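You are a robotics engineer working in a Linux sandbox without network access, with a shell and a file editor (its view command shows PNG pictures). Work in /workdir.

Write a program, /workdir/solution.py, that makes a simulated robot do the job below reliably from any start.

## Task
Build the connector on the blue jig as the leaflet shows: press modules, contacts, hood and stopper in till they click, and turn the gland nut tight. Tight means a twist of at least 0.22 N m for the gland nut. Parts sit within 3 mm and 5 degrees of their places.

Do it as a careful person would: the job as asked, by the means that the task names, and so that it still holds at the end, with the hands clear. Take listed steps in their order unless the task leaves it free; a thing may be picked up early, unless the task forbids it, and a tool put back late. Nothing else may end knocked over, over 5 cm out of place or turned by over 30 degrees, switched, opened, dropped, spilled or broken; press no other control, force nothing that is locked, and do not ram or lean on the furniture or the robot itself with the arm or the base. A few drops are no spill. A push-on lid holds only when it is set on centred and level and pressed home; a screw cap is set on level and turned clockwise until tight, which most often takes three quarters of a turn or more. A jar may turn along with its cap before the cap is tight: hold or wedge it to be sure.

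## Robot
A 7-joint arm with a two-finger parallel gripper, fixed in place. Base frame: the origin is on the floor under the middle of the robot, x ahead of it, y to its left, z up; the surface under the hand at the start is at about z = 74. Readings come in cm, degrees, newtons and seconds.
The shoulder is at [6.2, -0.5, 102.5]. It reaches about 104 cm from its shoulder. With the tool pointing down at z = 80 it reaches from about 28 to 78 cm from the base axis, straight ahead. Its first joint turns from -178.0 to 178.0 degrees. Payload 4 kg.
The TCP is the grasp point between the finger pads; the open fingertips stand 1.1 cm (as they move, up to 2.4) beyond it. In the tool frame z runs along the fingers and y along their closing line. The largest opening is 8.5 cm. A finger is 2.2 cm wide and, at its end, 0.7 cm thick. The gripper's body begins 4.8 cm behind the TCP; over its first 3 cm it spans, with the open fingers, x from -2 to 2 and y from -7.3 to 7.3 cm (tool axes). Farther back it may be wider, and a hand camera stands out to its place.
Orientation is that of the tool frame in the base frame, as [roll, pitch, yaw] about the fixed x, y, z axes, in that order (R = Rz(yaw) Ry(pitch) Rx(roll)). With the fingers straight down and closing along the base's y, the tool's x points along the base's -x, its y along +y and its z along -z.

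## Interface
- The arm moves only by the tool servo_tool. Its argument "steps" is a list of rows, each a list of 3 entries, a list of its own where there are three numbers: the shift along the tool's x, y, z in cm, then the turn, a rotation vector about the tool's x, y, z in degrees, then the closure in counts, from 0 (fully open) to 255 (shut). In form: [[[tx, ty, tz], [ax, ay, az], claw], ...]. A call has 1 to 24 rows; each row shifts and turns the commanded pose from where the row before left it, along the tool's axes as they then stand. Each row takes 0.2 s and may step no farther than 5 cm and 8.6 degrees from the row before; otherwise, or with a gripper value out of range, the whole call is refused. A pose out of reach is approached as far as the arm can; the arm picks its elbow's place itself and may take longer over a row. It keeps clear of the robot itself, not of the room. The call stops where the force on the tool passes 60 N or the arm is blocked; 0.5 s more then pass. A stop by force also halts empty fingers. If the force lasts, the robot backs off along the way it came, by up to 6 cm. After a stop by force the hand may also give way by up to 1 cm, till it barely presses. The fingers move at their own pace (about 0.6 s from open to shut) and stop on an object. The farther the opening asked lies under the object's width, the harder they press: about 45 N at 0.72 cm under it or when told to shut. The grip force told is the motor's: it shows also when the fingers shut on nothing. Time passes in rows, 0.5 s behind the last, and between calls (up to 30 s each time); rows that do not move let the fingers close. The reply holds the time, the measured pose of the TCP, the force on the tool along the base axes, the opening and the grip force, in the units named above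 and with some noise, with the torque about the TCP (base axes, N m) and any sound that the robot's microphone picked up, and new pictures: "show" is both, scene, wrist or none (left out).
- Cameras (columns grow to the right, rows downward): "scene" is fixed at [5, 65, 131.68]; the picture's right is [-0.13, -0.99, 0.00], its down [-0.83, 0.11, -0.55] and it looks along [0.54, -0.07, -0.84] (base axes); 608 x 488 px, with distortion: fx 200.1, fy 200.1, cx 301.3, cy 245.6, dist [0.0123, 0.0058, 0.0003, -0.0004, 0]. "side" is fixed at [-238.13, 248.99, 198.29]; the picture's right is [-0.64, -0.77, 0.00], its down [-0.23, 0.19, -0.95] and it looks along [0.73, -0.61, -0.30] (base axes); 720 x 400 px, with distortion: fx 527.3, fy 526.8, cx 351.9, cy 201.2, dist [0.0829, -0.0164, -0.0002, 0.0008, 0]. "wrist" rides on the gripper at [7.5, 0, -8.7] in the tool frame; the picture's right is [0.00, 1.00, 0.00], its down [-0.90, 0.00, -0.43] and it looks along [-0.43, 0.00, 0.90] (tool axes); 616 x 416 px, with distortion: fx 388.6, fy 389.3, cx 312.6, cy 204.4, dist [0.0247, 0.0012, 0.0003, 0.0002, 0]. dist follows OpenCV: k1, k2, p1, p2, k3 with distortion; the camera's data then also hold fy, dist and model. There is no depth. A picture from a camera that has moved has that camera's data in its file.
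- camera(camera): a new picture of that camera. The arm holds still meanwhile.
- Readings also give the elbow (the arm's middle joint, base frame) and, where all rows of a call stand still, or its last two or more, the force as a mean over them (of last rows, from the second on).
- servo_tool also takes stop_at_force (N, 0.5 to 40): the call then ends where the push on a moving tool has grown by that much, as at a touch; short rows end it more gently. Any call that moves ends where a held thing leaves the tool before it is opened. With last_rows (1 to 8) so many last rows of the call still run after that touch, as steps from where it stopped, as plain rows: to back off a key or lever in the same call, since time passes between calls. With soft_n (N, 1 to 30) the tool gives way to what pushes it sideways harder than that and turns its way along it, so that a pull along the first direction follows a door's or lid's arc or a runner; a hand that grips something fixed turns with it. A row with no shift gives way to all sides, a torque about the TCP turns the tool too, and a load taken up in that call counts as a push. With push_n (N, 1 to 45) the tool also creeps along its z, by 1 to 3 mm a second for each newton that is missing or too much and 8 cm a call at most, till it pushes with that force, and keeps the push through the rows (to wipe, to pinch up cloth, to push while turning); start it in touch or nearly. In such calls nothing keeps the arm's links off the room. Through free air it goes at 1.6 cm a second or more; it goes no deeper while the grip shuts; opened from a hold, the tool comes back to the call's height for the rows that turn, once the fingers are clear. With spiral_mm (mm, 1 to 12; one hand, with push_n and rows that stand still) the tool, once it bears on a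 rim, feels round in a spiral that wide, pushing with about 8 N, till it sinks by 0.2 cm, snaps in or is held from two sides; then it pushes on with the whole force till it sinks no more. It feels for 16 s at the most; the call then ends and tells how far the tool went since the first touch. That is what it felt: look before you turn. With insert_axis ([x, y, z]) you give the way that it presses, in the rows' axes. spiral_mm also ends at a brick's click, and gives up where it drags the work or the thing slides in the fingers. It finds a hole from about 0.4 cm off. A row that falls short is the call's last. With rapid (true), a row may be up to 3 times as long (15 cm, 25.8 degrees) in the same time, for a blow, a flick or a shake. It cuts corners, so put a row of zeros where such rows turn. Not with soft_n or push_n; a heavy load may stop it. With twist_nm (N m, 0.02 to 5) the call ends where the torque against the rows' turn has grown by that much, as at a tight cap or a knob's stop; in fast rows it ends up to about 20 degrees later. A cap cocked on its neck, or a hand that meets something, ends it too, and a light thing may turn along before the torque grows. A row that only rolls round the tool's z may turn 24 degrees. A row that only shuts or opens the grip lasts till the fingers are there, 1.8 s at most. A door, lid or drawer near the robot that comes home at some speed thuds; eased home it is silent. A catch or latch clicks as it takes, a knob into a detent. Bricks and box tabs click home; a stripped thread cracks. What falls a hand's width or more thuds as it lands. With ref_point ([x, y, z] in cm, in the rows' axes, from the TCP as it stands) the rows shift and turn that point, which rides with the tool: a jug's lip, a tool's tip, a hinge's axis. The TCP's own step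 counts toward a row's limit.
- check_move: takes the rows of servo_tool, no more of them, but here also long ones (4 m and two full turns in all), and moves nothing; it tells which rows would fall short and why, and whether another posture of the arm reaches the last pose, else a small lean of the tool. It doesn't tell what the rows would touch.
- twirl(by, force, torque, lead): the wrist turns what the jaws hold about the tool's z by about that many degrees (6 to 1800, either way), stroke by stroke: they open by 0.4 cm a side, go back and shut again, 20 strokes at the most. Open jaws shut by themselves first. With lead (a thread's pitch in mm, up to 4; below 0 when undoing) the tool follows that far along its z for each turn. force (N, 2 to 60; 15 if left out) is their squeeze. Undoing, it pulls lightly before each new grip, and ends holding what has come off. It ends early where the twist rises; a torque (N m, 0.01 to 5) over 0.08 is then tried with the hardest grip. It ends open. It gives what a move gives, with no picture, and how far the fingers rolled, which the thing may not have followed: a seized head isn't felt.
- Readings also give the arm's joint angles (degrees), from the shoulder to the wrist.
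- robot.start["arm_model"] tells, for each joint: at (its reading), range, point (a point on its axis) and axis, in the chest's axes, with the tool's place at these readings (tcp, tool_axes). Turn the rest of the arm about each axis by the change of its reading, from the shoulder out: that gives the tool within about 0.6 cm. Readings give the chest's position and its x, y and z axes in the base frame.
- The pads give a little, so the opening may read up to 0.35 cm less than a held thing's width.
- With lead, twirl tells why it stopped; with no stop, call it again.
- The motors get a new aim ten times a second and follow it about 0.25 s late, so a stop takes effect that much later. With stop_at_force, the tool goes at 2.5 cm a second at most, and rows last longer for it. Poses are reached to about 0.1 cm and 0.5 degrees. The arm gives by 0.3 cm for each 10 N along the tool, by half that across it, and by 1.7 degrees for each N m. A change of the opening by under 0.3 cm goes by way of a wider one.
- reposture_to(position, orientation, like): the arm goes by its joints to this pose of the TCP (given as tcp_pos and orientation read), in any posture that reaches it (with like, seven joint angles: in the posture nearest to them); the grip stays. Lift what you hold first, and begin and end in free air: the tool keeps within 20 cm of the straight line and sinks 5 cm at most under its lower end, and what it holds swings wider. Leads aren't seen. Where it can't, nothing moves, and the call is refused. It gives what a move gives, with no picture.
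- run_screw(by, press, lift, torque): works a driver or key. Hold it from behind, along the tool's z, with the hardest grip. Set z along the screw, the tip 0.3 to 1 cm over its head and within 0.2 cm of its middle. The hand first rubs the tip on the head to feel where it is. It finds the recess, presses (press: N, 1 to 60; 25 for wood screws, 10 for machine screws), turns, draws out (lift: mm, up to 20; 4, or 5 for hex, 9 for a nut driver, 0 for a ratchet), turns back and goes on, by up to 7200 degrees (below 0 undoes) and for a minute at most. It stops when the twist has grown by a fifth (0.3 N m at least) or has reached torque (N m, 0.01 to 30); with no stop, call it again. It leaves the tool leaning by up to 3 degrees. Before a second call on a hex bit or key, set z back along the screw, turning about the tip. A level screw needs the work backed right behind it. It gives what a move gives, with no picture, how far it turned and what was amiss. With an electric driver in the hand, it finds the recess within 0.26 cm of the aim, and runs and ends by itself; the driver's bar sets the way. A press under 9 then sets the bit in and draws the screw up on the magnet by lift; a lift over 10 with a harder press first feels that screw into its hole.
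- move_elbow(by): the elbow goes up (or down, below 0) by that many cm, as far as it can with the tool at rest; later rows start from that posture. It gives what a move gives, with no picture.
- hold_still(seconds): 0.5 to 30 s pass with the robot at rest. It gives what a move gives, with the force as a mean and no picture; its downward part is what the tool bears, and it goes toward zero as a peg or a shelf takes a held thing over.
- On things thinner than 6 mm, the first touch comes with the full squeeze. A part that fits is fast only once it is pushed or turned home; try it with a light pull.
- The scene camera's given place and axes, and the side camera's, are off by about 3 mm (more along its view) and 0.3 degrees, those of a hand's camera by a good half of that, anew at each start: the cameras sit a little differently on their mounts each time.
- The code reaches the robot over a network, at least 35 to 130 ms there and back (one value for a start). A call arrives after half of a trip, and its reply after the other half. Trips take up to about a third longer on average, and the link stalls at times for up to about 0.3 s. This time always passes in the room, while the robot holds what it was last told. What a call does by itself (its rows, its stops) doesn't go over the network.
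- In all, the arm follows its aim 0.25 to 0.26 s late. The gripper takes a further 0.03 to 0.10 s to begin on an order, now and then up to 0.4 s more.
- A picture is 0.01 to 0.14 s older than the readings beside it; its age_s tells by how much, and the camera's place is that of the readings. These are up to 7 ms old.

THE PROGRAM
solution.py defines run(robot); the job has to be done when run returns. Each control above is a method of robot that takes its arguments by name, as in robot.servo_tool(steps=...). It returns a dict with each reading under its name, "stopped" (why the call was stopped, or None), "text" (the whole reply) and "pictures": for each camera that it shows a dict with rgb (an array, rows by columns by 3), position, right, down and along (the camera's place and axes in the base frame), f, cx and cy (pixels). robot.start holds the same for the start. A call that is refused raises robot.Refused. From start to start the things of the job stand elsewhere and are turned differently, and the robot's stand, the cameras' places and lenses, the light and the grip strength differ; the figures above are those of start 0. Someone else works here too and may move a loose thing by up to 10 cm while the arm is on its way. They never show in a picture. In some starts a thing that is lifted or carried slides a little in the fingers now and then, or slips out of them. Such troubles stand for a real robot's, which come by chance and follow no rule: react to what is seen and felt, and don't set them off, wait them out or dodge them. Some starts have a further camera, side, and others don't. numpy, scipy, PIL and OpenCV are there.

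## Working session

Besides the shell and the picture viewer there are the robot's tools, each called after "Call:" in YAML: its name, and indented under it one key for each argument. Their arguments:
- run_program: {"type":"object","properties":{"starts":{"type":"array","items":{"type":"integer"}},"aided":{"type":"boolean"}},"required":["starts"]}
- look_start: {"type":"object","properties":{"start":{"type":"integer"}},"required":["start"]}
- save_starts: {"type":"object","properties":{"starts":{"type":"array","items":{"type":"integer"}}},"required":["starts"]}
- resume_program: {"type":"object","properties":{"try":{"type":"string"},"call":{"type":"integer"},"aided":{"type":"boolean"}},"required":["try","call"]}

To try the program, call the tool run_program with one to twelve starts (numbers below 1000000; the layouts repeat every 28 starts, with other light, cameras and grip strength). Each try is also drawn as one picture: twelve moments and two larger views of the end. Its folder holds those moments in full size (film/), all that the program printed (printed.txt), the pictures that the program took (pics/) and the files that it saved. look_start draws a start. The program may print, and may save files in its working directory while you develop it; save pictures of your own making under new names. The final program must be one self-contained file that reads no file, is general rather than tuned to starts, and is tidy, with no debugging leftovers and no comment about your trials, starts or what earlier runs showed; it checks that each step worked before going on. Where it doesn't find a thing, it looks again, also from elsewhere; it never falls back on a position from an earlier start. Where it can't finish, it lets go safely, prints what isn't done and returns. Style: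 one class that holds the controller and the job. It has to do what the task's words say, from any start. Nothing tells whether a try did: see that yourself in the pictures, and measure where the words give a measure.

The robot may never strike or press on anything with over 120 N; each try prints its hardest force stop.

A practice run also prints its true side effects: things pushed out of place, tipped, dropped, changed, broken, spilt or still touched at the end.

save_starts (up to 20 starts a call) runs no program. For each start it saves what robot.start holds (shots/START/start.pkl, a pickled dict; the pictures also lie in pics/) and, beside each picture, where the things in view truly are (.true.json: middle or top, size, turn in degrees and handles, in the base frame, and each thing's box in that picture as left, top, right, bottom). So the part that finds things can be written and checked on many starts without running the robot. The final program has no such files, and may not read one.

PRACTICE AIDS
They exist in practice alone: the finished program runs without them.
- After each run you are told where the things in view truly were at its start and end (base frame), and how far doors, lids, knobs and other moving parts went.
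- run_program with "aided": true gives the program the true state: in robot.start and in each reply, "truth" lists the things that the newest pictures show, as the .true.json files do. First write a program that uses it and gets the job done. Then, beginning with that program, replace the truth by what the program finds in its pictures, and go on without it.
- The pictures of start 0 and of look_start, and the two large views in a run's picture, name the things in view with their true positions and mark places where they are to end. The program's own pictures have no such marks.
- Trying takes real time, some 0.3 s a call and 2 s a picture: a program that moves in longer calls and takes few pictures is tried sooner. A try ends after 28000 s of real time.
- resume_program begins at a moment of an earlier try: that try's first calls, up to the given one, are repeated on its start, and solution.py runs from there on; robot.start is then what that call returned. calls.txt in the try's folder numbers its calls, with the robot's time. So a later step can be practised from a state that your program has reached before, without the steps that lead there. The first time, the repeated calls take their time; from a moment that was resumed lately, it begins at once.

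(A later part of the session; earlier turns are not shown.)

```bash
                for sign in (-1, 1) for a, inner, outer, low, high in parts]

    def eye(self, view):
        return view.tool @ self.mount

    def project(self, view, points, eye=None):
        picture = view.picture
        local = carry(inverse(self.eye(view) if eye is None else eye), points)
        depth = np.maximum(local[..., 2], 0.5)
        x, y = np.clip(local[..., 0] / depth, -3, 3), np.clip(local[..., 1] / depth, -3, 3)
        k1, k2, p1, p2 = picture.get("dist", np.zeros(4))[:4]
        r2 = x * x + y * y
        scale = 1 + (k1 + k2 * np.minimum(r2, 1.5)) * np.minimum(r2, 1.5)
        u = x * scale + 2 * p1 * x * y + p2 * (r2 + 2 * x * x)
        v = y * scale + p1 * (r2 + 2 * y * y) + 2 * p2 * x * y
        return np.stack([picture["f"] * u + picture["cx"], picture.get("fy", picture["f"]) * v + picture["cy"]], -1)

    def free_mask(self, view, bodies):
        """The pixels that these bodies, given as (pose, prisms), leave free."""
        mask = np.ones(view.picture["rgb"].shape[:2], np.uint8)
        for pose, prisms in bodies:
            for prism in prisms:
                rim = border(prism, 0.3)[0] if prism.a == prism.r else corners(prism) * (1, 1, 0)
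                pixels = self.project(view, carry(pose, np.r_[rim + (0, 0, prism.z0), rim + (0, 0, prism.z1)]))
                cv2.fillConvexPoly(mask, cv2.convexHull(np.round(pixels).astype(np.int32)), 0)
        return cv2.erode(mask, np.ones((5, 5)), borderValue=0) > 0

    def shade(self, view, colour, level=None):
        """The pixels of a colour."""
        if colour not in view.shades:
            smooth = cv2.GaussianBlur(view.image, (0, 0), 0.6)
            hue, saturation, value = cv2.split(cv2.cvtColor((smooth * self.balance).astype(np.float32),
                                                            cv2.COLOR_RGB2HSV))
            channels = (np.where(hue > 320, hue - 360, hue), saturation, value / (level or view.level))
            ranges = SHADES[colour][:2] if level else SHADES[colour]
            inside = [(channel >= low) & (channel <= high) for channel, (low, high) in zip(channels, ranges)]
            view.shades[colour] = np.all(inside, axis=0) & view.past_fingers
        return view.shades[colour]

    @staticmethod
    def lookup(image, pixels):
        """The nearest pixels' values; zero outside the picture's margin for masks."""
        columns = np.clip(np.rint(pixels[..., 0]).astype(int), 0, image.shape[1] - 1)
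        rows = np.clip(np.rint(pixels[..., 1]).astype(int), 0, image.shape[0] - 1)
        return image[rows, columns]

    # ---------------------------------------------------------------- fitting

    def bodies(self, without=()):
        return [(thing.pose, thing.kind.solids) for name, thing in self.things.items() if name not in without]

    @staticmethod
    def gap(bodies, points, reach=6.0):
        """The distance of each point from the nearest body, up to reach."""
        least = np.full(points.shape[:-1], reach)
        flat = points.reshape(-1, 3)
        for pose, prisms in bodies:
            local = carry(inverse(pose), flat)
            low, high = local.min(0) - reach, local.max(0) + reach
            for p in prisms:
                if (p.x + p.a > low[0] and p.x - p.a < high[0] and p.y + p.b > low[1] and p.y - p.b < high[1]
                        and p.z1 > low[2] and p.z0 < high[2]):
                    least = np.minimum(least, distance(p, local).reshape(least.shape))
        return least

    def in_sight(self, view, points, bodies, mask):
        rays = unit(self.eye(view)[:3, 3] - points)
        steps = np.r_[0.12, np.arange(0.3, 4, 0.3), np.arange(4, 10, 0.6), 11, 13, 16, 20]
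        steps = steps[steps < np.linalg.norm(self.eye(view)[:3, 3] - points, axis=1).min()]
        hidden = self.gap(bodies, points[:, None] + steps[:, None] * rays[:, None], 0.1).min(1) < -0.04
        return ~hidden & self.lookup(mask, self.project(view, points))

    def contour(self, view, kind, pose):
        """What of a thing's outlines faces the camera: points, tangents, outward normals, dark side."""
        eye = carry(inverse(pose), self.eye(view)[:3, 3])
        up = np.array([0, 0, 1.0])
        rows = []
        for prism, side, dark, bevel in kind.outlines:
            points, normals = border(prism, 0.5)
            normals = normals * side
            near = np.sum((eye - points) * normals, 1) > 0
            low, high = (prism.z0 + bevel / 3, prism.z1 - bevel)
            points = points - bevel * normals + np.where(near, low, high)[:, None] * up
            tangents = np.cross(up, normals)
            outward = unit(np.cross(tangents, eye - points))
            outward *= np.sign(np.sum(outward * normals, 1) + np.where(near, -1, 1) * outward[:, 2]
                               * (prism.z1 > prism.z0))[:, None]
            points = points + bevel * np.where(near[:, None], normals - up / 3, outward)
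            rows.append(np.c_[points, tangents, outward, np.full(len(points), dark * side)])
            toward = (eye - (prism.x, prism.y, 0)) * (1, 1, 0)
            if side > 0 and prism.z1 - prism.z0 > 1 and near.any():
                for sign in (-1, 1):
                    edge = np.zeros(3)
                    for _ in range(3):
                        normal = sign * unit(np.cross(up, toward - edge))
                        edge = np.sign(normal) * (prism.a - prism.r, prism.b - prism.r, 0) + prism.r * normal
                    for z in np.arange(prism.z0 + 0.3, prism.z1 - 0.2 - bevel, 0.4):
                        rows.append(np.r_[edge + (prism.x, prism.y, z), up, normal, dark][None])
        rows = np.concatenate(rows)
        return carry(pose, rows[:, :3]), rows[:, 3:6] @ pose[:3, :3].T, rows[:, 6:9] @ pose[:3, :3].T, rows[:, 9]

    def edges(self, view, parts, others, span, mask):
        """Seeks the edges of parts, given as (kind, pose), within span pixels of where they are expected."""
        points, tangents, outward, dark = map(np.concatenate, zip(*(self.contour(view, *part) for part in parts)))
        bodies = others + [(pose, kind.solids) for kind, pose in parts]
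        seen = (self.in_sight(view, points + 0.06 * outward, bodies, mask)
                & self.in_sight(view, points - 0.1 * outward, others, mask))
        share = seen.mean()
        if not seen.any():
            return None
        points, tangents, outward, dark = points[seen], tangents[seen], outward[seen], dark[seen]
        pixels = self.project(view, points)
        along = unit(self.project(view, points + 0.01 * tangents) - pixels)
        across = along[:, ::-1] * (1, -1)
        across *= np.sign(np.sum(across * (self.project(view, points + 0.01 * outward) - pixels), 1))[:, None]
        offsets = np.arange(-span - 1, span + 1.01, 0.25)
        profile = 0
        for slide in (-1, 0, 1):
            at = ((pixels + slide * along)[:, None] + offsets[:, None] * across[:, None]).astype(np.float32)
            profile = profile + cv2.remap(view.image, at[..., 0], at[..., 1], cv2.INTER_LINEAR,
                                          borderMode=cv2.BORDER_REPLICATE) / 3
        change = (profile[:, 6:] - profile[:, :-6]) * 180 / view.level
        offsets = offsets[3:-3]
        strength = np.where(dark[:, None] == 0, np.linalg.norm(change, axis=2), dark[:, None] * change.sum(2) / 1.73)
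        left, middle, right = strength[:, :-2], strength[:, 1:-1], strength[:, 2:]
        peaks = np.where((middle >= left) & (middle >= right) & (middle > 5), middle, 0)
        best = np.argmax(np.sqrt(peaks) * np.exp(-0.5 * (offsets[1:-1] / span) ** 2), 1)
        pick = np.arange(len(best)), best
        bend = np.minimum(left[pick] - 2 * middle[pick] + right[pick], -1e-6)
        offset = offsets[1:-1][best] + 0.25 * np.clip((left[pick] - right[pick]) / (2 * bend), -1, 1)
        return SimpleNamespace(view=view, points=points, across=across, found=pixels + offset[:, None] * across,
                               weight=np.minimum(peaks[pick] / 20, 1), offset=offset, share=share)

    def fit(self, views, parts, spread, others, spans=(8, 5, 3, 2), in_hand=False, mount_spread=None, frame=None):
        """Moves parts, given as (kind, pose), as one body onto the edges in the views.

        spread: how far the body may be off in each of the six directions of frame (by default the first
        part's pose). With mount_spread, the camera's place on the hand is corrected too.
        Returns the motion, the share of the visible outline that matches, and the share that is visible.
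        """
        frame = parts[0][1] if frame is None else frame
        spread = np.r_[spread, np.zeros(6) if mount_spread is None else mount_spread]
        free = np.nonzero(spread)[0]
        state, mount = np.zeros(12), self.mount

        def motion(values):
            return frame @ nudge(values[:6]) @ inverse(frame)

        def misses(values, back):
            return np.concatenate([np.sum(e.across * (self.project(
                e.view, carry(motion(values) @ back, e.points), e.view.tool @ mount @ nudge(values[6:])) - e.found), 1)
                for e in found])

        for span in (*spans, None):
            moved = [(kind, motion(state) @ pose) for kind, pose in parts]
            found = [self.edges(view, moved, others, span or 2.5, view.past_fingers if in_hand else view.free)
                     for view in views]
            found = [e for e in found if e]
            if not found:
                return SimpleNamespace(motion=np.eye(4), match=0.0, share=0.0, change=state[:6])
            weight = np.concatenate([e.weight for e in found])
            back = inverse(motion(state))
            for _ in range(4 if span and len(free) else 0):
                miss = misses(state, back)
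                slopes = np.stack([misses(state + 0.01 * np.eye(12)[i], back) - miss for i in free], 1) * 100
                trust = weight / (1 + (miss / max(0.5, span / 4)) ** 2)
                prior = 1 / spread[free] ** 2
                state[free] -= np.linalg.solve(slopes.T @ (trust[:, None] * slopes) + np.diag(prior),
                                               slopes.T @ (trust * miss) + prior * state[free])
            self.mount = mount @ nudge(state[6:])
        close = np.concatenate([np.abs(e.offset) < max(1.0, 0.05 * self.scale(e.view, frame)) for e in found])
        return SimpleNamespace(motion=motion(state), match=np.mean(close * np.minimum(2 * weight, 1)),
                               share=max(e.share for e in found), change=state[:6])

    def scale(self, view, pose):
        """Pixels per cm at a pose."""
        return view.picture["f"] / apart(self.eye(view), pose)

    def colour_share(self, views, kind, pose, others):
        """The share of a thing's visible spots that have its colour."""
        spots = carry(pose, kind.spots)
        hits = [self.lookup(self.shade(view, kind.colour), self.project(view, spots))
                [self.in_sight(view, spots, others, view.free)] for view in views]
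        hits = np.concatenate(hits)
        return hits.mean() if len(hits) else 0.0

    # ---------------------------------------------------------------- finding

    def guesses(self, views, kind, base, yaws, places, count):
        """The best few poses shift(place) @ turn(yaw) @ base for a kind, by colour and top outlines."""
        rims = [border(o.prism, 1.5) + (o.prism.z1,) for o in kind.outlines
                if o.prism.z1 >= kind.spots[0, 2] - 1.5]
        rim = np.concatenate([points + (0, 0, z) for points, _, z in rims])
        out = np.concatenate([normals for _, normals, _ in rims]) * max(kind.step * 0.8, 0.1)
        cover = [body for body in self.bodies() if body[1] is not kind.solids and body[1][0].z0 < 0]
        masks = [view.free & self.free_mask(view, cover) for view in views]
        turned = np.array([turn(z=yaw) @ base for yaw in yaws])

        def at(points, index):
            local = np.array([carry(pose, points) for pose in turned], np.float32)
            return local[index % len(yaws)] + places[index // len(yaws)][:, None]

        def mean(test, points, index):
            hits = tries = 0
            for view, mask in zip(views, masks):
                pixels = [self.project(view, at(p, index)) for p in points]
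                valid = self.lookup(mask, pixels[0])
                hits, tries = hits + np.sum(valid * test(view, *pixels), 1), tries + valid.sum(1)
            return hits / np.maximum(tries + 0.15 * len(points[0]), 0.8 * len(points[0]))

        def coloured(view, pixels):
            return self.lookup(self.shade(view, kind.colour), pixels)

        def edged(view, inner, outer):
            step = np.linalg.norm(self.lookup(view.image, inner) - self.lookup(view.image, outer), axis=-1)
            return np.minimum(step / (0.25 * view.level), 1)

        index = np.arange(len(places) * len(yaws))
        colour = np.concatenate([mean(coloured, [kind.spots], part)
                                 for part in np.array_split(index, len(index) // 20000 + 1)])
        index = np.argsort(-colour, kind="stable")[:30000]
        index = index[colour[index] > max(0.25, 0.6 * colour.max())]
        if not len(index):
            return []
        score = colour[index] * np.concatenate([mean(edged, [rim - out, rim + out], part)
                                                for part in np.array_split(index, len(index) // 5000 + 1)])
        best = []
        while len(best) < count and score.max() > 0.08:
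            top = index[score.argmax()]
            place, yaw = places[top // len(yaws)], yaws[top % len(yaws)]
            best.append((score.max(), shift(*place) @ turned[top % len(yaws)]))
            alike = np.linalg.norm(places[index // len(yaws)] - place, axis=1) < 5 * kind.step
            score[alike & (np.abs(wrap(yaws[index % len(yaws)] - yaw, kind.period or 360)) < 20)] = 0
        return best

    def places(self, views, kind, level, around, radius):
        """Grid points on the table, at a height, near which a kind's colour shows in some view."""
        line = np.arange(-radius, radius, kind.step)
        points = np.stack(np.meshgrid(line, line, [0]), -1).reshape(-1, 3) + (*around[:2], self.table_z + level)
        local = carry(inverse(self.table), points)
        points = points[np.all(np.abs(local[:, :2]) < self.table_size / 2 + 1, axis=1)].astype(np.float32)
        reach = np.linalg.norm(kind.spots[:, :2], axis=1).min() + 0.3
        shows = np.zeros(len(points), bool)
        for view in views:
            far = cv2.distanceTransform(np.uint8(~self.shade(view, kind.colour)), cv2.DIST_L2, 3)
            tops = points + (0, 0, kind.spots[0, 2])
            pixels = self.project(view, tops)
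            limit = reach * view.picture["f"] / np.linalg.norm(tops - self.eye(view)[:3, 3], axis=1)
            inside = np.all((pixels > 0) & (pixels < far.shape[::-1]), axis=1)
            shows |= inside & (self.lookup(far, pixels) < limit)
        return points[shows]

    def find(self, views, name, around=None, radius=60.0):
        """Seeks a thing in views, all over the table or round a point, and notes it down if it is there."""
        kind = KINDS[name.split()[0]]
        around = self.table[:3, 3] if around is None else around
        size = np.linalg.norm(kind.spots[:, :2], axis=1).max()
        yaws = np.arange(0, kind.period, np.degrees(1.5 * kind.step / size)) if kind.period else np.zeros(1)
        base = np.eye(4)
        if name == "leaflet":
            yaws, base = heading(self.table[:3, 0]) - 90 + np.arange(-30, 31, 2.0), turn(x=SHEET_SLOPE)
        others = self.bodies([name])
        guesses = []
        for level in kind.levels:
            places = self.places(views, kind, level, around, radius)
            rivals = [thing for other, thing in self.things.items() if other != name and other != "leaflet"
                      and thing.kind.colour in ALIKE.get(kind.colour, (kind.colour,))]
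            for thing in rivals if len(places) else ():
                local = carry(inverse(thing.pose), places)
                places = places[distance(thing.kind.solids[0]._replace(z0=-99, z1=99), local) > 0.3]
            if len(places):
                guesses += self.guesses(views, kind, base, yaws, places, 3)
        best, best_score = None, 0.0
        for _, pose in sorted(guesses, key=lambda guess: -guess[0])[:5]:
            near = [view for view in views if self.in_sight(view, carry(pose, kind.spots), [], view.free).mean() > 0.3]
            pose, match = self.refine(near, name, pose, others)
            score = match * self.colour_share(near, kind, pose, others) if near else 0
            if score > best_score:
                best, best_score = pose, score
        if best_score < 0.4:
            return False
        self.things[name] = SimpleNamespace(kind=kind, pose=best, score=best_score)
        return True

    def refine(self, views, name, pose, others):
        """Fits a thing that stands level; housing and hood may also lean on something."""
        kind = KINDS[name.split()[0]]
        level = shift(*pose[:3, 3]) @ turn(z=heading(pose[:3, 0]))
        spread = (1, 1, 0.3 if name == "leaflet" else 0, 0, 0, 10 if kind.period else 0)
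        result = self.fit(views, [(kind, pose)], spread, others, frame=level)
        if name in ("housing", "hood") and len(views) > 1:
            leaning = self.fit(views, [(kind, pose)], (1, 1, 1, 8, 8, 10), others, (10, 8, 6, 4, 3, 2))
            if leaning.match > result.match + 0.04:
                result = leaning
        return result.motion @ pose, result.match

E
python3 - <<'E'
s=open('/workdir/src/p0_head.py').read()
s=s.replace('TABLE_TINT =','ALIKE = {"grey": ("grey", "white"), "white": ("grey", "white")}\nTABLE_TINT =')
open('/workdir/src/p0_head.py','w').write(s)
E
cat > src/p2_move.py <<'E'
    # ---------------------------------------------------------------- the arm

    def take(self, reply):
        """Notes down a reply's readings."""
        self.reading = reply
        self.tool = shift(*reply["tcp_pos"])
        self.tool[:3, :3] = Rotation.from_euler("xyz", reply["orientation"], degrees=True).as_matrix()
        self.clicked |= any(word in str(reply.get("heard")) for word in ("snap", "click"))
        return reply

    def forward(self, joints):
        """The tool's pose at these joint angles, with a point on each joint's axis and the axes."""
        pose, points, axes = self.chest, [], []
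        for angle, at, point, axis in zip(joints, self.arm["at"], self.arm["point"], self.arm["axis"]):
            point, axis = np.array(point), np.array(axis)
            points.append(carry(pose, point))
            axes.append(pose[:3, :3] @ axis)
            link = turn(*axis * (angle - at))
            link[:3, 3] = point - link[:3, :3] @ point
            pose = pose @ link
        tool = shift(*self.arm["tcp"])
        tool[:3, :3] = np.array(self.arm["tool_axes"]).T
        return pose @ tool, np.array(points), np.array(axes)

    def azimuth(self, point):
        return heading(point - self.shoulder)

    def solve(self, pose, strict=True):
        """Joint angles with the elbow up for a pose; None where it is too near the arm's limits."""
        _, points, _ = self.forward(self.arm["at"])
        wrist = carry(pose, np.array([0, 0, -np.linalg.norm(points[5] - carry(self.chest, np.array(self.arm["tcp"])))]))
        stretch = np.linalg.norm(points[3] - points[1]) + np.linalg.norm(points[5] - points[3])
        span = np.linalg.norm(wrist - points[1])
        if strict and (span > stretch - 1.0 or np.linalg.norm((wrist - self.shoulder)[:2]) < 17):
            return None
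        swing = self.azimuth(wrist)
        joints = np.array([swing, 25, 0, 85, 0, 60, wrap(heading(pose[:3, 1]) + 90 - swing)])
        moving = [0, 1, 3, 4, 5, 6]
        for _ in range(40):
            tool, points, axes = self.forward(joints)
            error = np.r_[pose[:3, 3] - tool[:3, 3], 30 * cv2.Rodrigues((pose @ inverse(tool))[:3, :3])[0].ravel()]
            if np.linalg.norm(error) < 0.05:
                break
            slopes = np.r_[np.cross(axes, tool[:3, 3] - points).T, 30 * axes.T][:, moving]
            step = np.degrees(np.linalg.solve(slopes.T @ slopes + np.eye(6), slopes.T @ error))
            joints[moving] += step * min(1, 25 / np.abs(step).max())
        joints[6] = wrap(joints[6])
        low, high = np.array(self.arm["range"]).T
        fits = np.all((joints > low + 6) & (joints < high - 6)) and abs(joints[6]) < 155 and joints[5] > 15
        return joints if not strict or (fits and np.linalg.norm(error) < 0.2) else None

    def send(self, poses, **options):
        """Runs the tool through poses, one row each. Returns why it stopped, if it did."""
        rows, last = [], self.tool
        for pose in poses:
            step = inverse(last) @ pose
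            rows.append([step[:3, 3].round(4).tolist(), turn_of(step).round(4).tolist(), self.claw])
            last = pose
        for first in range(0, len(rows), 24):
            if self.take(self.robot.servo_tool(steps=rows[first:first + 24], **options))["stopped"]:
                break
        return self.reading["stopped"]

    def line(self, goal, pace=2.0, **options):
        """A straight move of pace cm a row."""
        start = self.tool
        spin = turn_of(inverse(start) @ goal)
        count = int(max(apart(start, goal) / pace, np.linalg.norm(spin) / 7)) + 1
        way = goal[:3, 3] - start[:3, 3]
        return self.send([shift(*way * t) @ start @ turn(*spin * t) for t in np.arange(1, count + 1) / count], **options)

    def settle(self, goal, point=(0, 0, 2), tolerance=0.04):
        """Small moves till a point of the tool is where it would be at the goal."""
        point = np.array(point, float)
        for attempt in range(6):
            askew = np.linalg.norm(turn_of(inverse(self.tool) @ goal)) > (0.3 if attempt < 2 else 0.8)
            miss = carry(goal, point) - carry(self.tool, point)
            if not askew and np.linalg.norm(miss * (1, 1, 0.4)) < tolerance:
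                break
            self.line(goal if askew else shift(*miss * (1 if attempt < 3 else 0.6)) @ self.tool)

    def open_to(self, opening, move=True):
        self.claw = int(round(np.interp(opening, (0, 1.0, 1.8, 3.55, 5.21, 6.85, 8.5), (255, 225, 200, 150, 100, 50, 0))))
        if move:
            self.send([self.tool])

    # ---------------------------------------------------------------- keeping clear

    def hand_points(self, opening):
        """Balls (x, y, z, radius) in the tool frame that stand for fingers, gripper, cameras and wrist."""
        tip, half = fingertip(opening), opening / 2
        balls = []
        for sign in (-1, 1):
            for back, across, out, radius in ((0.25, 0.85, 0.25, 0.25), (0.25, 0.85, 0.5, 0.25),
                                              *((h, 0.75, 0.35, 0.35) for h in (0.9, 1.6, 2.3, 3.0)),
                                              *((h, 0.5, 0.85, 0.45) for h in (1.1, 1.8, 2.5, 3.2)),
                                              (3.9, 0.8, 1.4, 0.6), (4.5, 1.35, 0.7, 0.6), (5.1, 0.8, 2.55, 0.65),
                                              (5.6, 1.35, 0.6, 0.6), (6.3, 0.8, 2.5, 0.65), (7.5, 0.8, 2.4, 0.8)):
                balls += [(x, sign * (half + out), tip - back, radius) for x in (-across, 0, across)]
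        balls += [(x, y, -6.3, 1.3) for x in (-0.8, 0.8) for y in (-2.5, 0, 2.5)]
        balls += [(0, y, -8.5, 2.0) for y in (-4.6, 4.6)]
        balls += [(0, 0, z, 4.3) for z in (-10.5, -13, -16, -20, -24, -28)] + [(0, 0, -31, 5.5)]
        balls += [(8.0, y, -9.9, 2.8) for y in (-1.2, 1.2)] + [(5, 0, -12, 2.2)]
        balls += [(5.6, y, -16.5, 2.6) for y in (-3, 0, 3)]
        return np.array(balls)

    def clearance(self, poses, opening, without=(), load=None):
        """The least gap to anything known, for the hand at these poses, with the part it carries."""
        balls = self.hand_points(opening)
        if load is not None:
            skin = [border(prism, 1.0)[0] + (0, 0, z) for prism in load.kind.solids[:2] for z in (prism.z0, prism.z1)]
            skin = carry(load.grip, np.concatenate(skin))
            balls = np.r_[balls, np.c_[skin, np.zeros(len(skin))]]
        points = np.array([carry(pose, balls[:, :3]) for pose in poses])
        return np.min(self.gap(self.room + self.bodies(without), points, 10.0) - balls[:, 3])

    def joint_path(self, start, goal):
        """Poses along the joints' straight way between two poses, easing in and out."""
        first, last = self.solve(start, strict=False), self.solve(goal, strict=False)
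        dense = [self.forward(first + (last - first) * t)[0] for t in np.linspace(0, 1, 13)]
        rows = max(max(apart(a, b) / 4.2, np.linalg.norm(turn_of(inverse(a) @ b)) / 7.5)
                   for a, b in zip(dense, dense[1:])) * 12
        pace = np.ones(int(rows) + 3)
        pace[[0, -1]] = 0.4
        return [self.forward(first + (last - first) * t)[0] for t in (np.cumsum(pace) / pace.sum())[:-1]] + [goal]

    def raised(self, pose, height, radius):
        """The pose lifted to a height over the table and drawn in to a radius, or more if its reach asks."""
        outward = unit((pose[:3, 3] - self.shoulder) * (1, 1, 0))
        now = (pose[:3, 3] - self.shoulder) @ outward
        for new in np.r_[np.arange(min(now, radius), 30, -2.0), np.arange(30, 60, 2.0)]:
            lifted = shift(*outward * (new - now))[...] @ shift(z=max(0, self.table_z + height - pose[2, 3])) @ pose
            if self.solve(lifted) is not None:
                return lifted
        return pose

    def travel(self, goal):
        """Goes to a pose in free air by a way that keeps clear of everything known."""
        opening = self.reading["grip_width"] if self.held else 8.5 - self.claw / 30
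        ends = self.clearance([self.tool, goal], opening, load=self.held)
        best = None
        for height, radius in ((None, None), (14, 99), (21, 99), (21, 55), (28, 45), (38, 42)):
            stops = [self.tool, goal]
            if height:
                stops[1:1] = [self.raised(stop, height, radius) for stop in stops]
            legs = [self.joint_path(a, b) for a, b in zip(stops, stops[1:]) if np.abs(a - b).max() > 1e-3]
            if not legs:
                return
            poses = [pose for leg in legs for pose in leg]
            middle = [pose for pose in poses if min(apart(pose, stops[0]), apart(pose, goal)) > 7]
            spare = self.clearance(poses, opening, load=self.held) - min(ends - 0.2, 1.5)
            if middle:
                spare = min(spare, self.clearance(middle, opening, load=self.held) - 3.0)
            if best is None or spare > best[0]:
                best = spare, legs
            if spare >= 0:
                break
        if best[0] < -1.5:
            raise Trouble("no clear way")
        for leg in best[1]:
            if self.send(leg):
                raise Trouble("stopped on the way: " + self.reading["stopped"])
        if apart(self.tool, goal) > 0.6:
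            self.line(goal)
        ideal = self.forward(self.solve(self.tool, strict=False))[1][3]
        if np.linalg.norm(ideal - self.reading["elbow"]) > 12:
            self.take(self.robot.move_elbow(by=float(ideal[2] - self.reading["elbow"][2] + 0.5)))

    # ---------------------------------------------------------------- taking stock

    def survey_pose(self, azimuth):
        return (shift(*self.shoulder[:2], self.table_z + 51) @ turn(z=azimuth) @ shift(x=45) @ turn(y=-33) @ DOWN)

    def table_points(self, view):
        """Points at the table's height that show its colour."""
        line = np.arange(-100, 100, 0.5)
        points = np.stack(np.meshgrid(line, line, [self.table_z]), -1).reshape(-1, 3) + (*self.shoulder[:2], 0)
        mask = cv2.morphologyEx(np.uint8(self.shade(view, "table")), cv2.MORPH_OPEN, np.ones((7, 7))) > 0
        return points[self.lookup(mask & view.free, self.project(view, points))]

    def survey(self):
        """Sweeps the camera along the table from high up; notes the table and the walls behind and beside it."""
        start = self.azimuth(self.tool[:3, 3])
        self.line(shift(z=max(0, self.table_z + 38 - self.tool[2, 3])) @ self.tool, 3)
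        pose = self.survey_pose(start)
        angles = Rotation.from_matrix(pose[:3, :3]).as_euler("xyz", degrees=True)
        self.take(self.robot.reposture_to(position=pose[:3, 3].tolist(), orientation=angles.tolist(),
                                          like=self.solve(pose, strict=False).tolist()))
        views = [self.snap()]
        points = self.table_points(views[0])
        if len(points) < 200:
            raise Trouble("no table under the hand")
        for way in (1, -1):
            azimuth = start
            while abs(azimuth - start) < 130:
                beyond = way * wrap(heading((points - self.shoulder).T) - azimuth)
                if np.sum(beyond > 21) < 20:
                    break
                azimuth += way * 27
                self.travel(self.survey_pose(azimuth))
                views.append(self.snap())
                points = np.r_[points, self.table_points(views[-1])]
        self.note_table(views, points)
        return views

    def note_table(self, views, points):
        tint = np.median(np.concatenate([view.image[self.shade(view, "table")] for view in views]), axis=0)
        self.balance = TABLE_TINT * tint[0] / tint
        for view in views:
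            view.shades = {}
        middle, size, angle = cv2.minAreaRect(points[:, :2].astype(np.float32))
        angle += 90 * (size[0] > size[1])
        away = self.azimuth(np.r_[middle, 0])
        self.table = shift(*middle, self.table_z) @ turn(z=away + wrap(angle - away, 180))
        self.table_size = np.sort(size)
        depth, half = self.table_size / 2
        self.room = [(self.table, [box(depth, half, -5, 0), box(10, 150, -70, 31, depth + 10.5),
                                   box(10, 150, -70, 200, depth + 21), box(150, 10, -70, 200, y=-half - 18.5)])]

E
cat > build.sh <<'E'
#!/bin/bash
# build.sh [dev tail file]
cd /workdir; cat src/p0_head.py src/p1_see.py src/p2_move.py $(ls src/p3_job.py 2>/dev/null) > lib.py; cat lib.py $1 > solution.py
E
chmod +x build.sh
cat > dev_survey.py <<'E'


import pickle
class Dev(ConnectorBuilder):
    log=[]; truth={}
    def view_of(self,picture):
        self.log.append(dict(pic=picture,tool=self.tool,reading={k:v for k,v in self.reading.items() if k!='pictures'},tag=''))
        return super().view_of(picture)
    def snap(self):
        r=self.robot.camera(camera='wrist')
        for t in r.get('truth',[]): self.truth[(t['name'],tuple(t['centre']))]=t
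        return self.view_of(r['pictures']['wrist'])
def run(robot):
    d=Dev(robot)
    try:
        v=d.survey(); print(len(v),d.table[:2,3].round(1),round(heading(d.table[:3,0]),1),d.table_size.round(1),d.reading['joint angles'])
    finally: pickle.dump(dict(log=d.log,truth=list(d.truth.values()),start={k:v for k,v in robot.start.items() if k!='pictures'}),open('log.pkl','wb'))
E
./build.sh dev_survey.py; python3 - <<'E'
import pickle,time
from lib import *
class R: start=pickle.load(open('/workdir/shots/22/start.pkl','rb'))
b=ConnectorBuilder(R)
t=time.time(); print(b.solve(b.survey_pose(30)),time.time()-t); print(len(b.joint_path(b.survey_pose(30),b.survey_pose(57))))
v=b.view_of(R.start['pictures']['wrist']); print(v.level,len(b.table_points(v)))
im=v.picture['rgb'][:,:,::-1].copy(); im[~v.free]=im[~v.free]//2+np.uint8([0,0,100]); cv2.imwrite('tmp/a.png',im)
E
```

```text
[29.73188259 -3.57777025  0.         81.68368762 -0.16508457 68.88442871
  0.29213221] 0.005774974822998047
8
141.0593 2335
```

View /workdir/tmp/a.png

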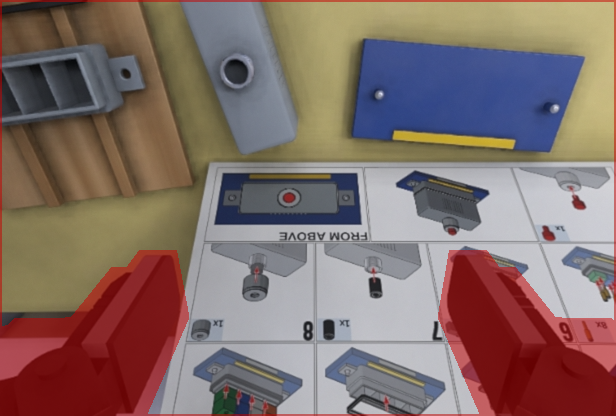

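```bash
cd /workdir; cat build.sh; cat src/p0_head.py
```

```text
#!/bin/bash
# build.sh [dev tail file]
cd /workdir; cat src/p0_head.py src/p1_see.py src/p2_move.py $(ls src/p3_job.py 2>/dev/null) > lib.py; cat lib.py $1 > solution.py
"""Builds the modular connector on its jig, as the leaflet shows.

All seeing is done with the wrist camera: parts are found by colour and outline and then fitted to the
edges in the pictures. Lengths are in cm, angles in degrees, poses are 4 x 4 matrices in the base frame.
"""
from collections import namedtuple
from itertools import permutations, product
from types import SimpleNamespace

import cv2
import numpy as np
from scipy.spatial.transform import Rotation

# A prism is an upright rounded rectangle: middle x, y, half sizes a, b, corner radius, foot and top.
Prism = namedtuple("Prism", "x y a b r z0 z1")
# An outline is what a prism draws in a picture. side: 1 for a body, -1 for an opening in one.
# dark: 1 where the prism is darker than what is round it, -1 where lighter. bevel: radius of its edges.
Outline = namedtuple("Outline", "prism side dark bevel", defaults=(1, 0, 0.0))
# A kind of thing: colour, solids, outlines, spots that show the colour, heights over the table at which
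# it may stand, the turn after which it looks the same (0: round), and the grid on which it is sought.
Kind = namedtuple("Kind", "colour solids outlines spots levels period step")


def box(a, b, z0, z1, x=0.0, y=0.0, r=0.0):
    return Prism(x, y, a, b, r, z0, z1)


def disc(r, z0, z1, x=0.0, y=0.0):
    return Prism(x, y, r, r, r, z0, z1)


def grid(xs, ys, z):
    return np.array([(x, y, z) for x in xs for y in ys], float)


def ring(r, z):
    turns = np.arange(8) * np.pi / 4
    return np.c_[r * np.cos(turns), r * np.sin(turns), np.full(8, z)]


def module(colour):
    holes = [Outline(disc(0.32, 4.55, 4.55, y=y), dark=1) for y in (-HOLE_Y, HOLE_Y)]
    return Kind(colour, [box(1.42, 1.82, 0, 4.6)], [Outline(box(1.42, 1.82, 0, 4.6), bevel=0.04)] + holes,
                grid((-1, 1), (-1.4, -0.5, 0.5, 1.4), 4.6), (BLOCK_TOP, 0), 180, 0.2)


BLOCK_TOP, RAIL_TOP, JIG_TOP = 2.7, 2.2, 1.4
PIN_X, CELL_PITCH, HOLE_Y, CONTACT_PITCH = 8.1, 3.09, 0.9, 5.2
COLOURS = ("orange", "white", "blue", "green")
KINDS = {
    "jig": Kind("blue",
                [box(10, 4.5, 0, 1.4), box(6, 0.47, 1.4, 1.7, y=-3.87),
                 disc(0.4, 1.4, 2.8, -PIN_X), disc(0.4, 1.4, 2.8, PIN_X)],
                [Outline(box(10, 4.5, 0, 1.4), bevel=0.1), Outline(box(6, 0.47, 1.4, 1.7, y=-3.87), dark=-1)],
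                grid((-9, -5, 0, 5, 9), (-2.5, 0, 3.7), 1.4), (0,), 360, 0.4),
    "housing": Kind("grey",
                    [box(6.9, 2.7, 0, 2.4, r=0.6), box(6.48, 2.18, 2.4, 3.8), box(9.3, 1.3, 0, 0.5)],
                    [Outline(box(6.19, 1.86, 3.75, 3.75), dark=1),
                     Outline(box(6.9, 2.7, 0, 2.4, r=0.6), bevel=0.1), Outline(box(9.3, 1.3, 0, 0.5))]
                    + [Outline(disc(0.44, 0.5, 0.5, x)) for x in (-PIN_X, PIN_X)],
                    grid((-6, -3, 0, 3, 6), (-2, 2), 3.8), (RAIL_TOP, 0, 0.7), 180, 0.3),
    "gasket": Kind("black",
                   [box(7, 0.28, 0, 0.7, y=y) for y in (-2.52, 2.52)]
                   + [box(0.25, 2.8, 0, 0.7, x) for x in (-6.77, 6.77)],
                   [Outline(box(7.03, 2.81, 0, 0.7, r=0.7), dark=1, bevel=0.15),
                    Outline(box(6.53, 2.25, 0, 0.7, r=0.2), side=-1, dark=-1, bevel=0.15)],
                   np.r_[grid((-6, -3, 0, 3, 6), (-2.53, 2.53), 0.6), grid((-6.78, 6.78), (-1, 1), 0.6)],
                   (RAIL_TOP, 0), 180, 0.25),
    "hood": Kind("grey", [box(6.9, 2.65, 0, 6.3, r=0.6), disc(1.25, 6.3, 8.05)],
                 [Outline(box(6.9, 2.65, 0, 6.3, r=0.6), bevel=0.3), Outline(disc(0.89, 8.0, 8.0), dark=1),
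                  Outline(disc(1.25, 6.3, 8.05))],
                 grid((-6, -4.5, -3, 3, 4.5, 6), (-2, 0, 2), 6.3), (RAIL_TOP, 0, 0.7), 180, 0.35),
    "contact": Kind("gold", [disc(0.5, 2.2, 4.4), disc(0.27, 0, 2.2)],
                    [Outline(disc(0.5, 2.2, 4.4), bevel=0.08), Outline(disc(0.335, 4.4, 4.4), dark=1),
                     Outline(disc(0.27, 0, 2.2))],
                    ring(0.43, 4.38), (BLOCK_TOP - 2.2,), 0, 0.08),
    "grommet": Kind("black", [disc(0.85, 0, 2.7)], [Outline(disc(0.85, 0, 2.7), dark=1, bevel=0.08)],
                    ring(0.6, 2.7), (BLOCK_TOP, 0), 0, 0.15),
    "nut": Kind("grey", [disc(1.75, 0, 2.6)],
                [Outline(disc(1.75, 0, 2.6), bevel=0.3), Outline(disc(0.5, 2.58, 2.58), dark=1)],
                ring(1.1, 2.6), (BLOCK_TOP, 0), 0, 0.15),
    "stopper": Kind("red", [disc(0.9, 1.4, 2.6), disc(0.45, 0, 1.4)],
                    [Outline(disc(0.9, 1.4, 2.6), bevel=0.12), Outline(disc(0.45, 0, 1.4))],
                    ring(0.55, 2.6), (0, BLOCK_TOP), 0, 0.15),
    "block": Kind("wood", [box(10.5, 10.5, 0, BLOCK_TOP)], [Outline(box(10.5, 10.5, 0, BLOCK_TOP), bevel=0.1)],
                  grid((-9.5, -5, 0, 5, 9.5), (-9.5, -5, 0, 5, 9.5), BLOCK_TOP), (0,), 90, 0.5),
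    "rest": Kind("wood", [box(10.5, 11.8, 0, 1)] + [box(0.6, 11.8, 1, RAIL_TOP, x) for x in (-4, 4)],
                 [Outline(box(10.5, 11.8, 0, 1), bevel=0.05)],
                 grid((-9.8, -5, 0, 5, 9.8), (-11, -4.3, 4.3, 11), 1), (0,), 180, 0.5),
    **{colour: module(colour) for colour in COLOURS},
}
# The leaflet's own frame lies in its sheet, with the origin in the middle of the bottom edge.
SHEET_WIDTH, SHEET_HEIGHT, SHEET_SLOPE = 42.0, 30.3, 60.0
KINDS["leaflet"] = Kind("paper", [box(SHEET_WIDTH / 2, SHEET_HEIGHT / 2, -17, 0, y=SHEET_HEIGHT / 2)],
                        [Outline(box(SHEET_WIDTH / 2, SHEET_HEIGHT / 2, 0, 0, y=SHEET_HEIGHT / 2))],
                        grid(np.linspace(-19.5, 19.5, 8), (0.4, 5, 11, 17, 23, 28.5), 0), (0,), 360, 0.8)

# Colours as ranges of hue, saturation, and brightness next to the table's.
SHADES = {
    "table": ((42, 75), (0.22, 0.68), (0.4, 9)), "wood": ((14, 40), (0.25, 0.66), (0.3, 9)),
    "orange": ((8, 32), (0.6, 1), (0.4, 9)), "gold": ((24, 62), (0.45, 1), (0.3, 9)),
    "red": ((-20, 9), (0.38, 1), (0.3, 9)), "green": ((105, 170), (0.3, 1), (0.2, 9)),
    "blue": ((205, 250), (0.33, 1), (0.2, 9)), "grey": ((-999, 999), (0, 0.3), (0.38, 9)),
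    "white": ((-999, 999), (0, 0.2), (0.7, 9)), "paper": ((-999, 999), (0, 0.2), (0.6, 9)),
    "black": ((-999, 999), (0, 0.45), (0, 0.45)),
}
ALIKE = {"grey": ("grey", "white"), "white": ("grey", "white")}
TABLE_TINT = np.array([1.0, 0.96, 0.56])


def shift(x=0.0, y=0.0, z=0.0):
    pose = np.eye(4)
    pose[:3, 3] = x, y, z
    return pose


def turn(x=0.0, y=0.0, z=0.0):
    """The pose that turns by a rotation vector."""
    pose = np.eye(4)
    pose[:3, :3] = cv2.Rodrigues(np.radians([x, y, z]))[0]
    return pose


def turn_of(pose):
    return Rotation.from_matrix(pose[:3, :3]).as_rotvec(degrees=True)


def nudge(six):
    return shift(*six[:3]) @ turn(*six[3:])


def carry(pose, points):
    return points @ pose[:3, :3].T + pose[:3, 3]


def heading(vector):
    return np.degrees(np.arctan2(vector[1], vector[0]))


def wrap(angle, period=360):
    return (angle + period / 2) % period - period / 2


def unit(vectors):
    return vectors / np.maximum(np.linalg.norm(vectors, axis=-1, keepdims=True), 1e-9)


def apart(a, b):
    return np.linalg.norm(a[:3, 3] - b[:3, 3])


def distance(prism, points):
    """Signed distance of points, given in the prism's frame, from its surface."""
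    u = np.abs(points[..., 0] - prism.x) - prism.a + prism.r
    v = np.abs(points[..., 1] - prism.y) - prism.b + prism.r
    flat = np.hypot(np.maximum(u, 0), np.maximum(v, 0)) + np.minimum(np.maximum(u, v), 0) - prism.r
    high = np.maximum(prism.z0 - points[..., 2], points[..., 2] - prism.z1)
    return np.hypot(np.maximum(flat, 0), np.maximum(high, 0)) + np.minimum(np.maximum(flat, high), 0)


def corners(prism):
    return np.array(list(product((prism.x - prism.a, prism.x + prism.a), (prism.y - prism.b, prism.y + prism.b),
                                 (prism.z0, prism.z1))))


def border(prism, gap):
    """Points round a prism, about gap apart and at height 0, with their outward normals."""
    a, b, r = prism.a - prism.r, prism.b - prism.r, prism.r
    if a + b < 1e-6:
        turns = np.linspace(0, 2 * np.pi, int(np.clip(9 * r / gap, 12, 28)), endpoint=False)
        normals = np.c_[np.cos(turns), np.sin(turns), 0 * turns]
        return r * normals + (prism.x, prism.y, 0), normals
    points, normals = [], []
    for sign in (-1, 1):
        for half, across, (i, j) in ((a, prism.b, (0, 1)), (b, prism.a, (1, 0))):
            count = int(np.clip(2 * half / gap, 3, 22))
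            side, normal = np.zeros((2, count, 3))
            side[:, i] = ((np.arange(count) + 0.5) * 2 / count - 1) * half
            side[:, j], normal[:, j] = sign * across, sign
            points.append(side)
            normals.append(normal)
    return np.concatenate(points) + (prism.x, prism.y, 0), np.concatenate(normals)


def fingertip(opening):
    """How far the fingertips stand beyond the TCP."""
    return np.sqrt(5.715 ** 2 - (opening / 2 - 0.6) ** 2) - 3.32


inverse = np.linalg.inv
DOWN = np.diag([1.0, -1, -1, 1])
CAMERA = shift(7.5, 0, -8.7) @ turn(y=-25.46) @ turn(z=90)


class Trouble(Exception):
    """A step did not work out."""


class ConnectorBuilder:
    """The controller and the job."""

    def __init__(self, robot):
        self.robot = robot
        self.arm = robot.start["arm_model"]
        self.chest = shift(*robot.start["chest position"])
        self.chest[:3, :3] = np.array(robot.start["chest axes"]).T
        self.shoulder = carry(self.chest, np.array(self.arm["point"][0]))
        self.mount = CAMERA
        self.balance = np.ones(3)
        self.table_z = 74.0
        self.table = None
        self.room = []
        self.things = {}
        self.built = []
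        self.held = None
        self.claw = 0
        self.clicked = False
        self.take(robot.start)
```

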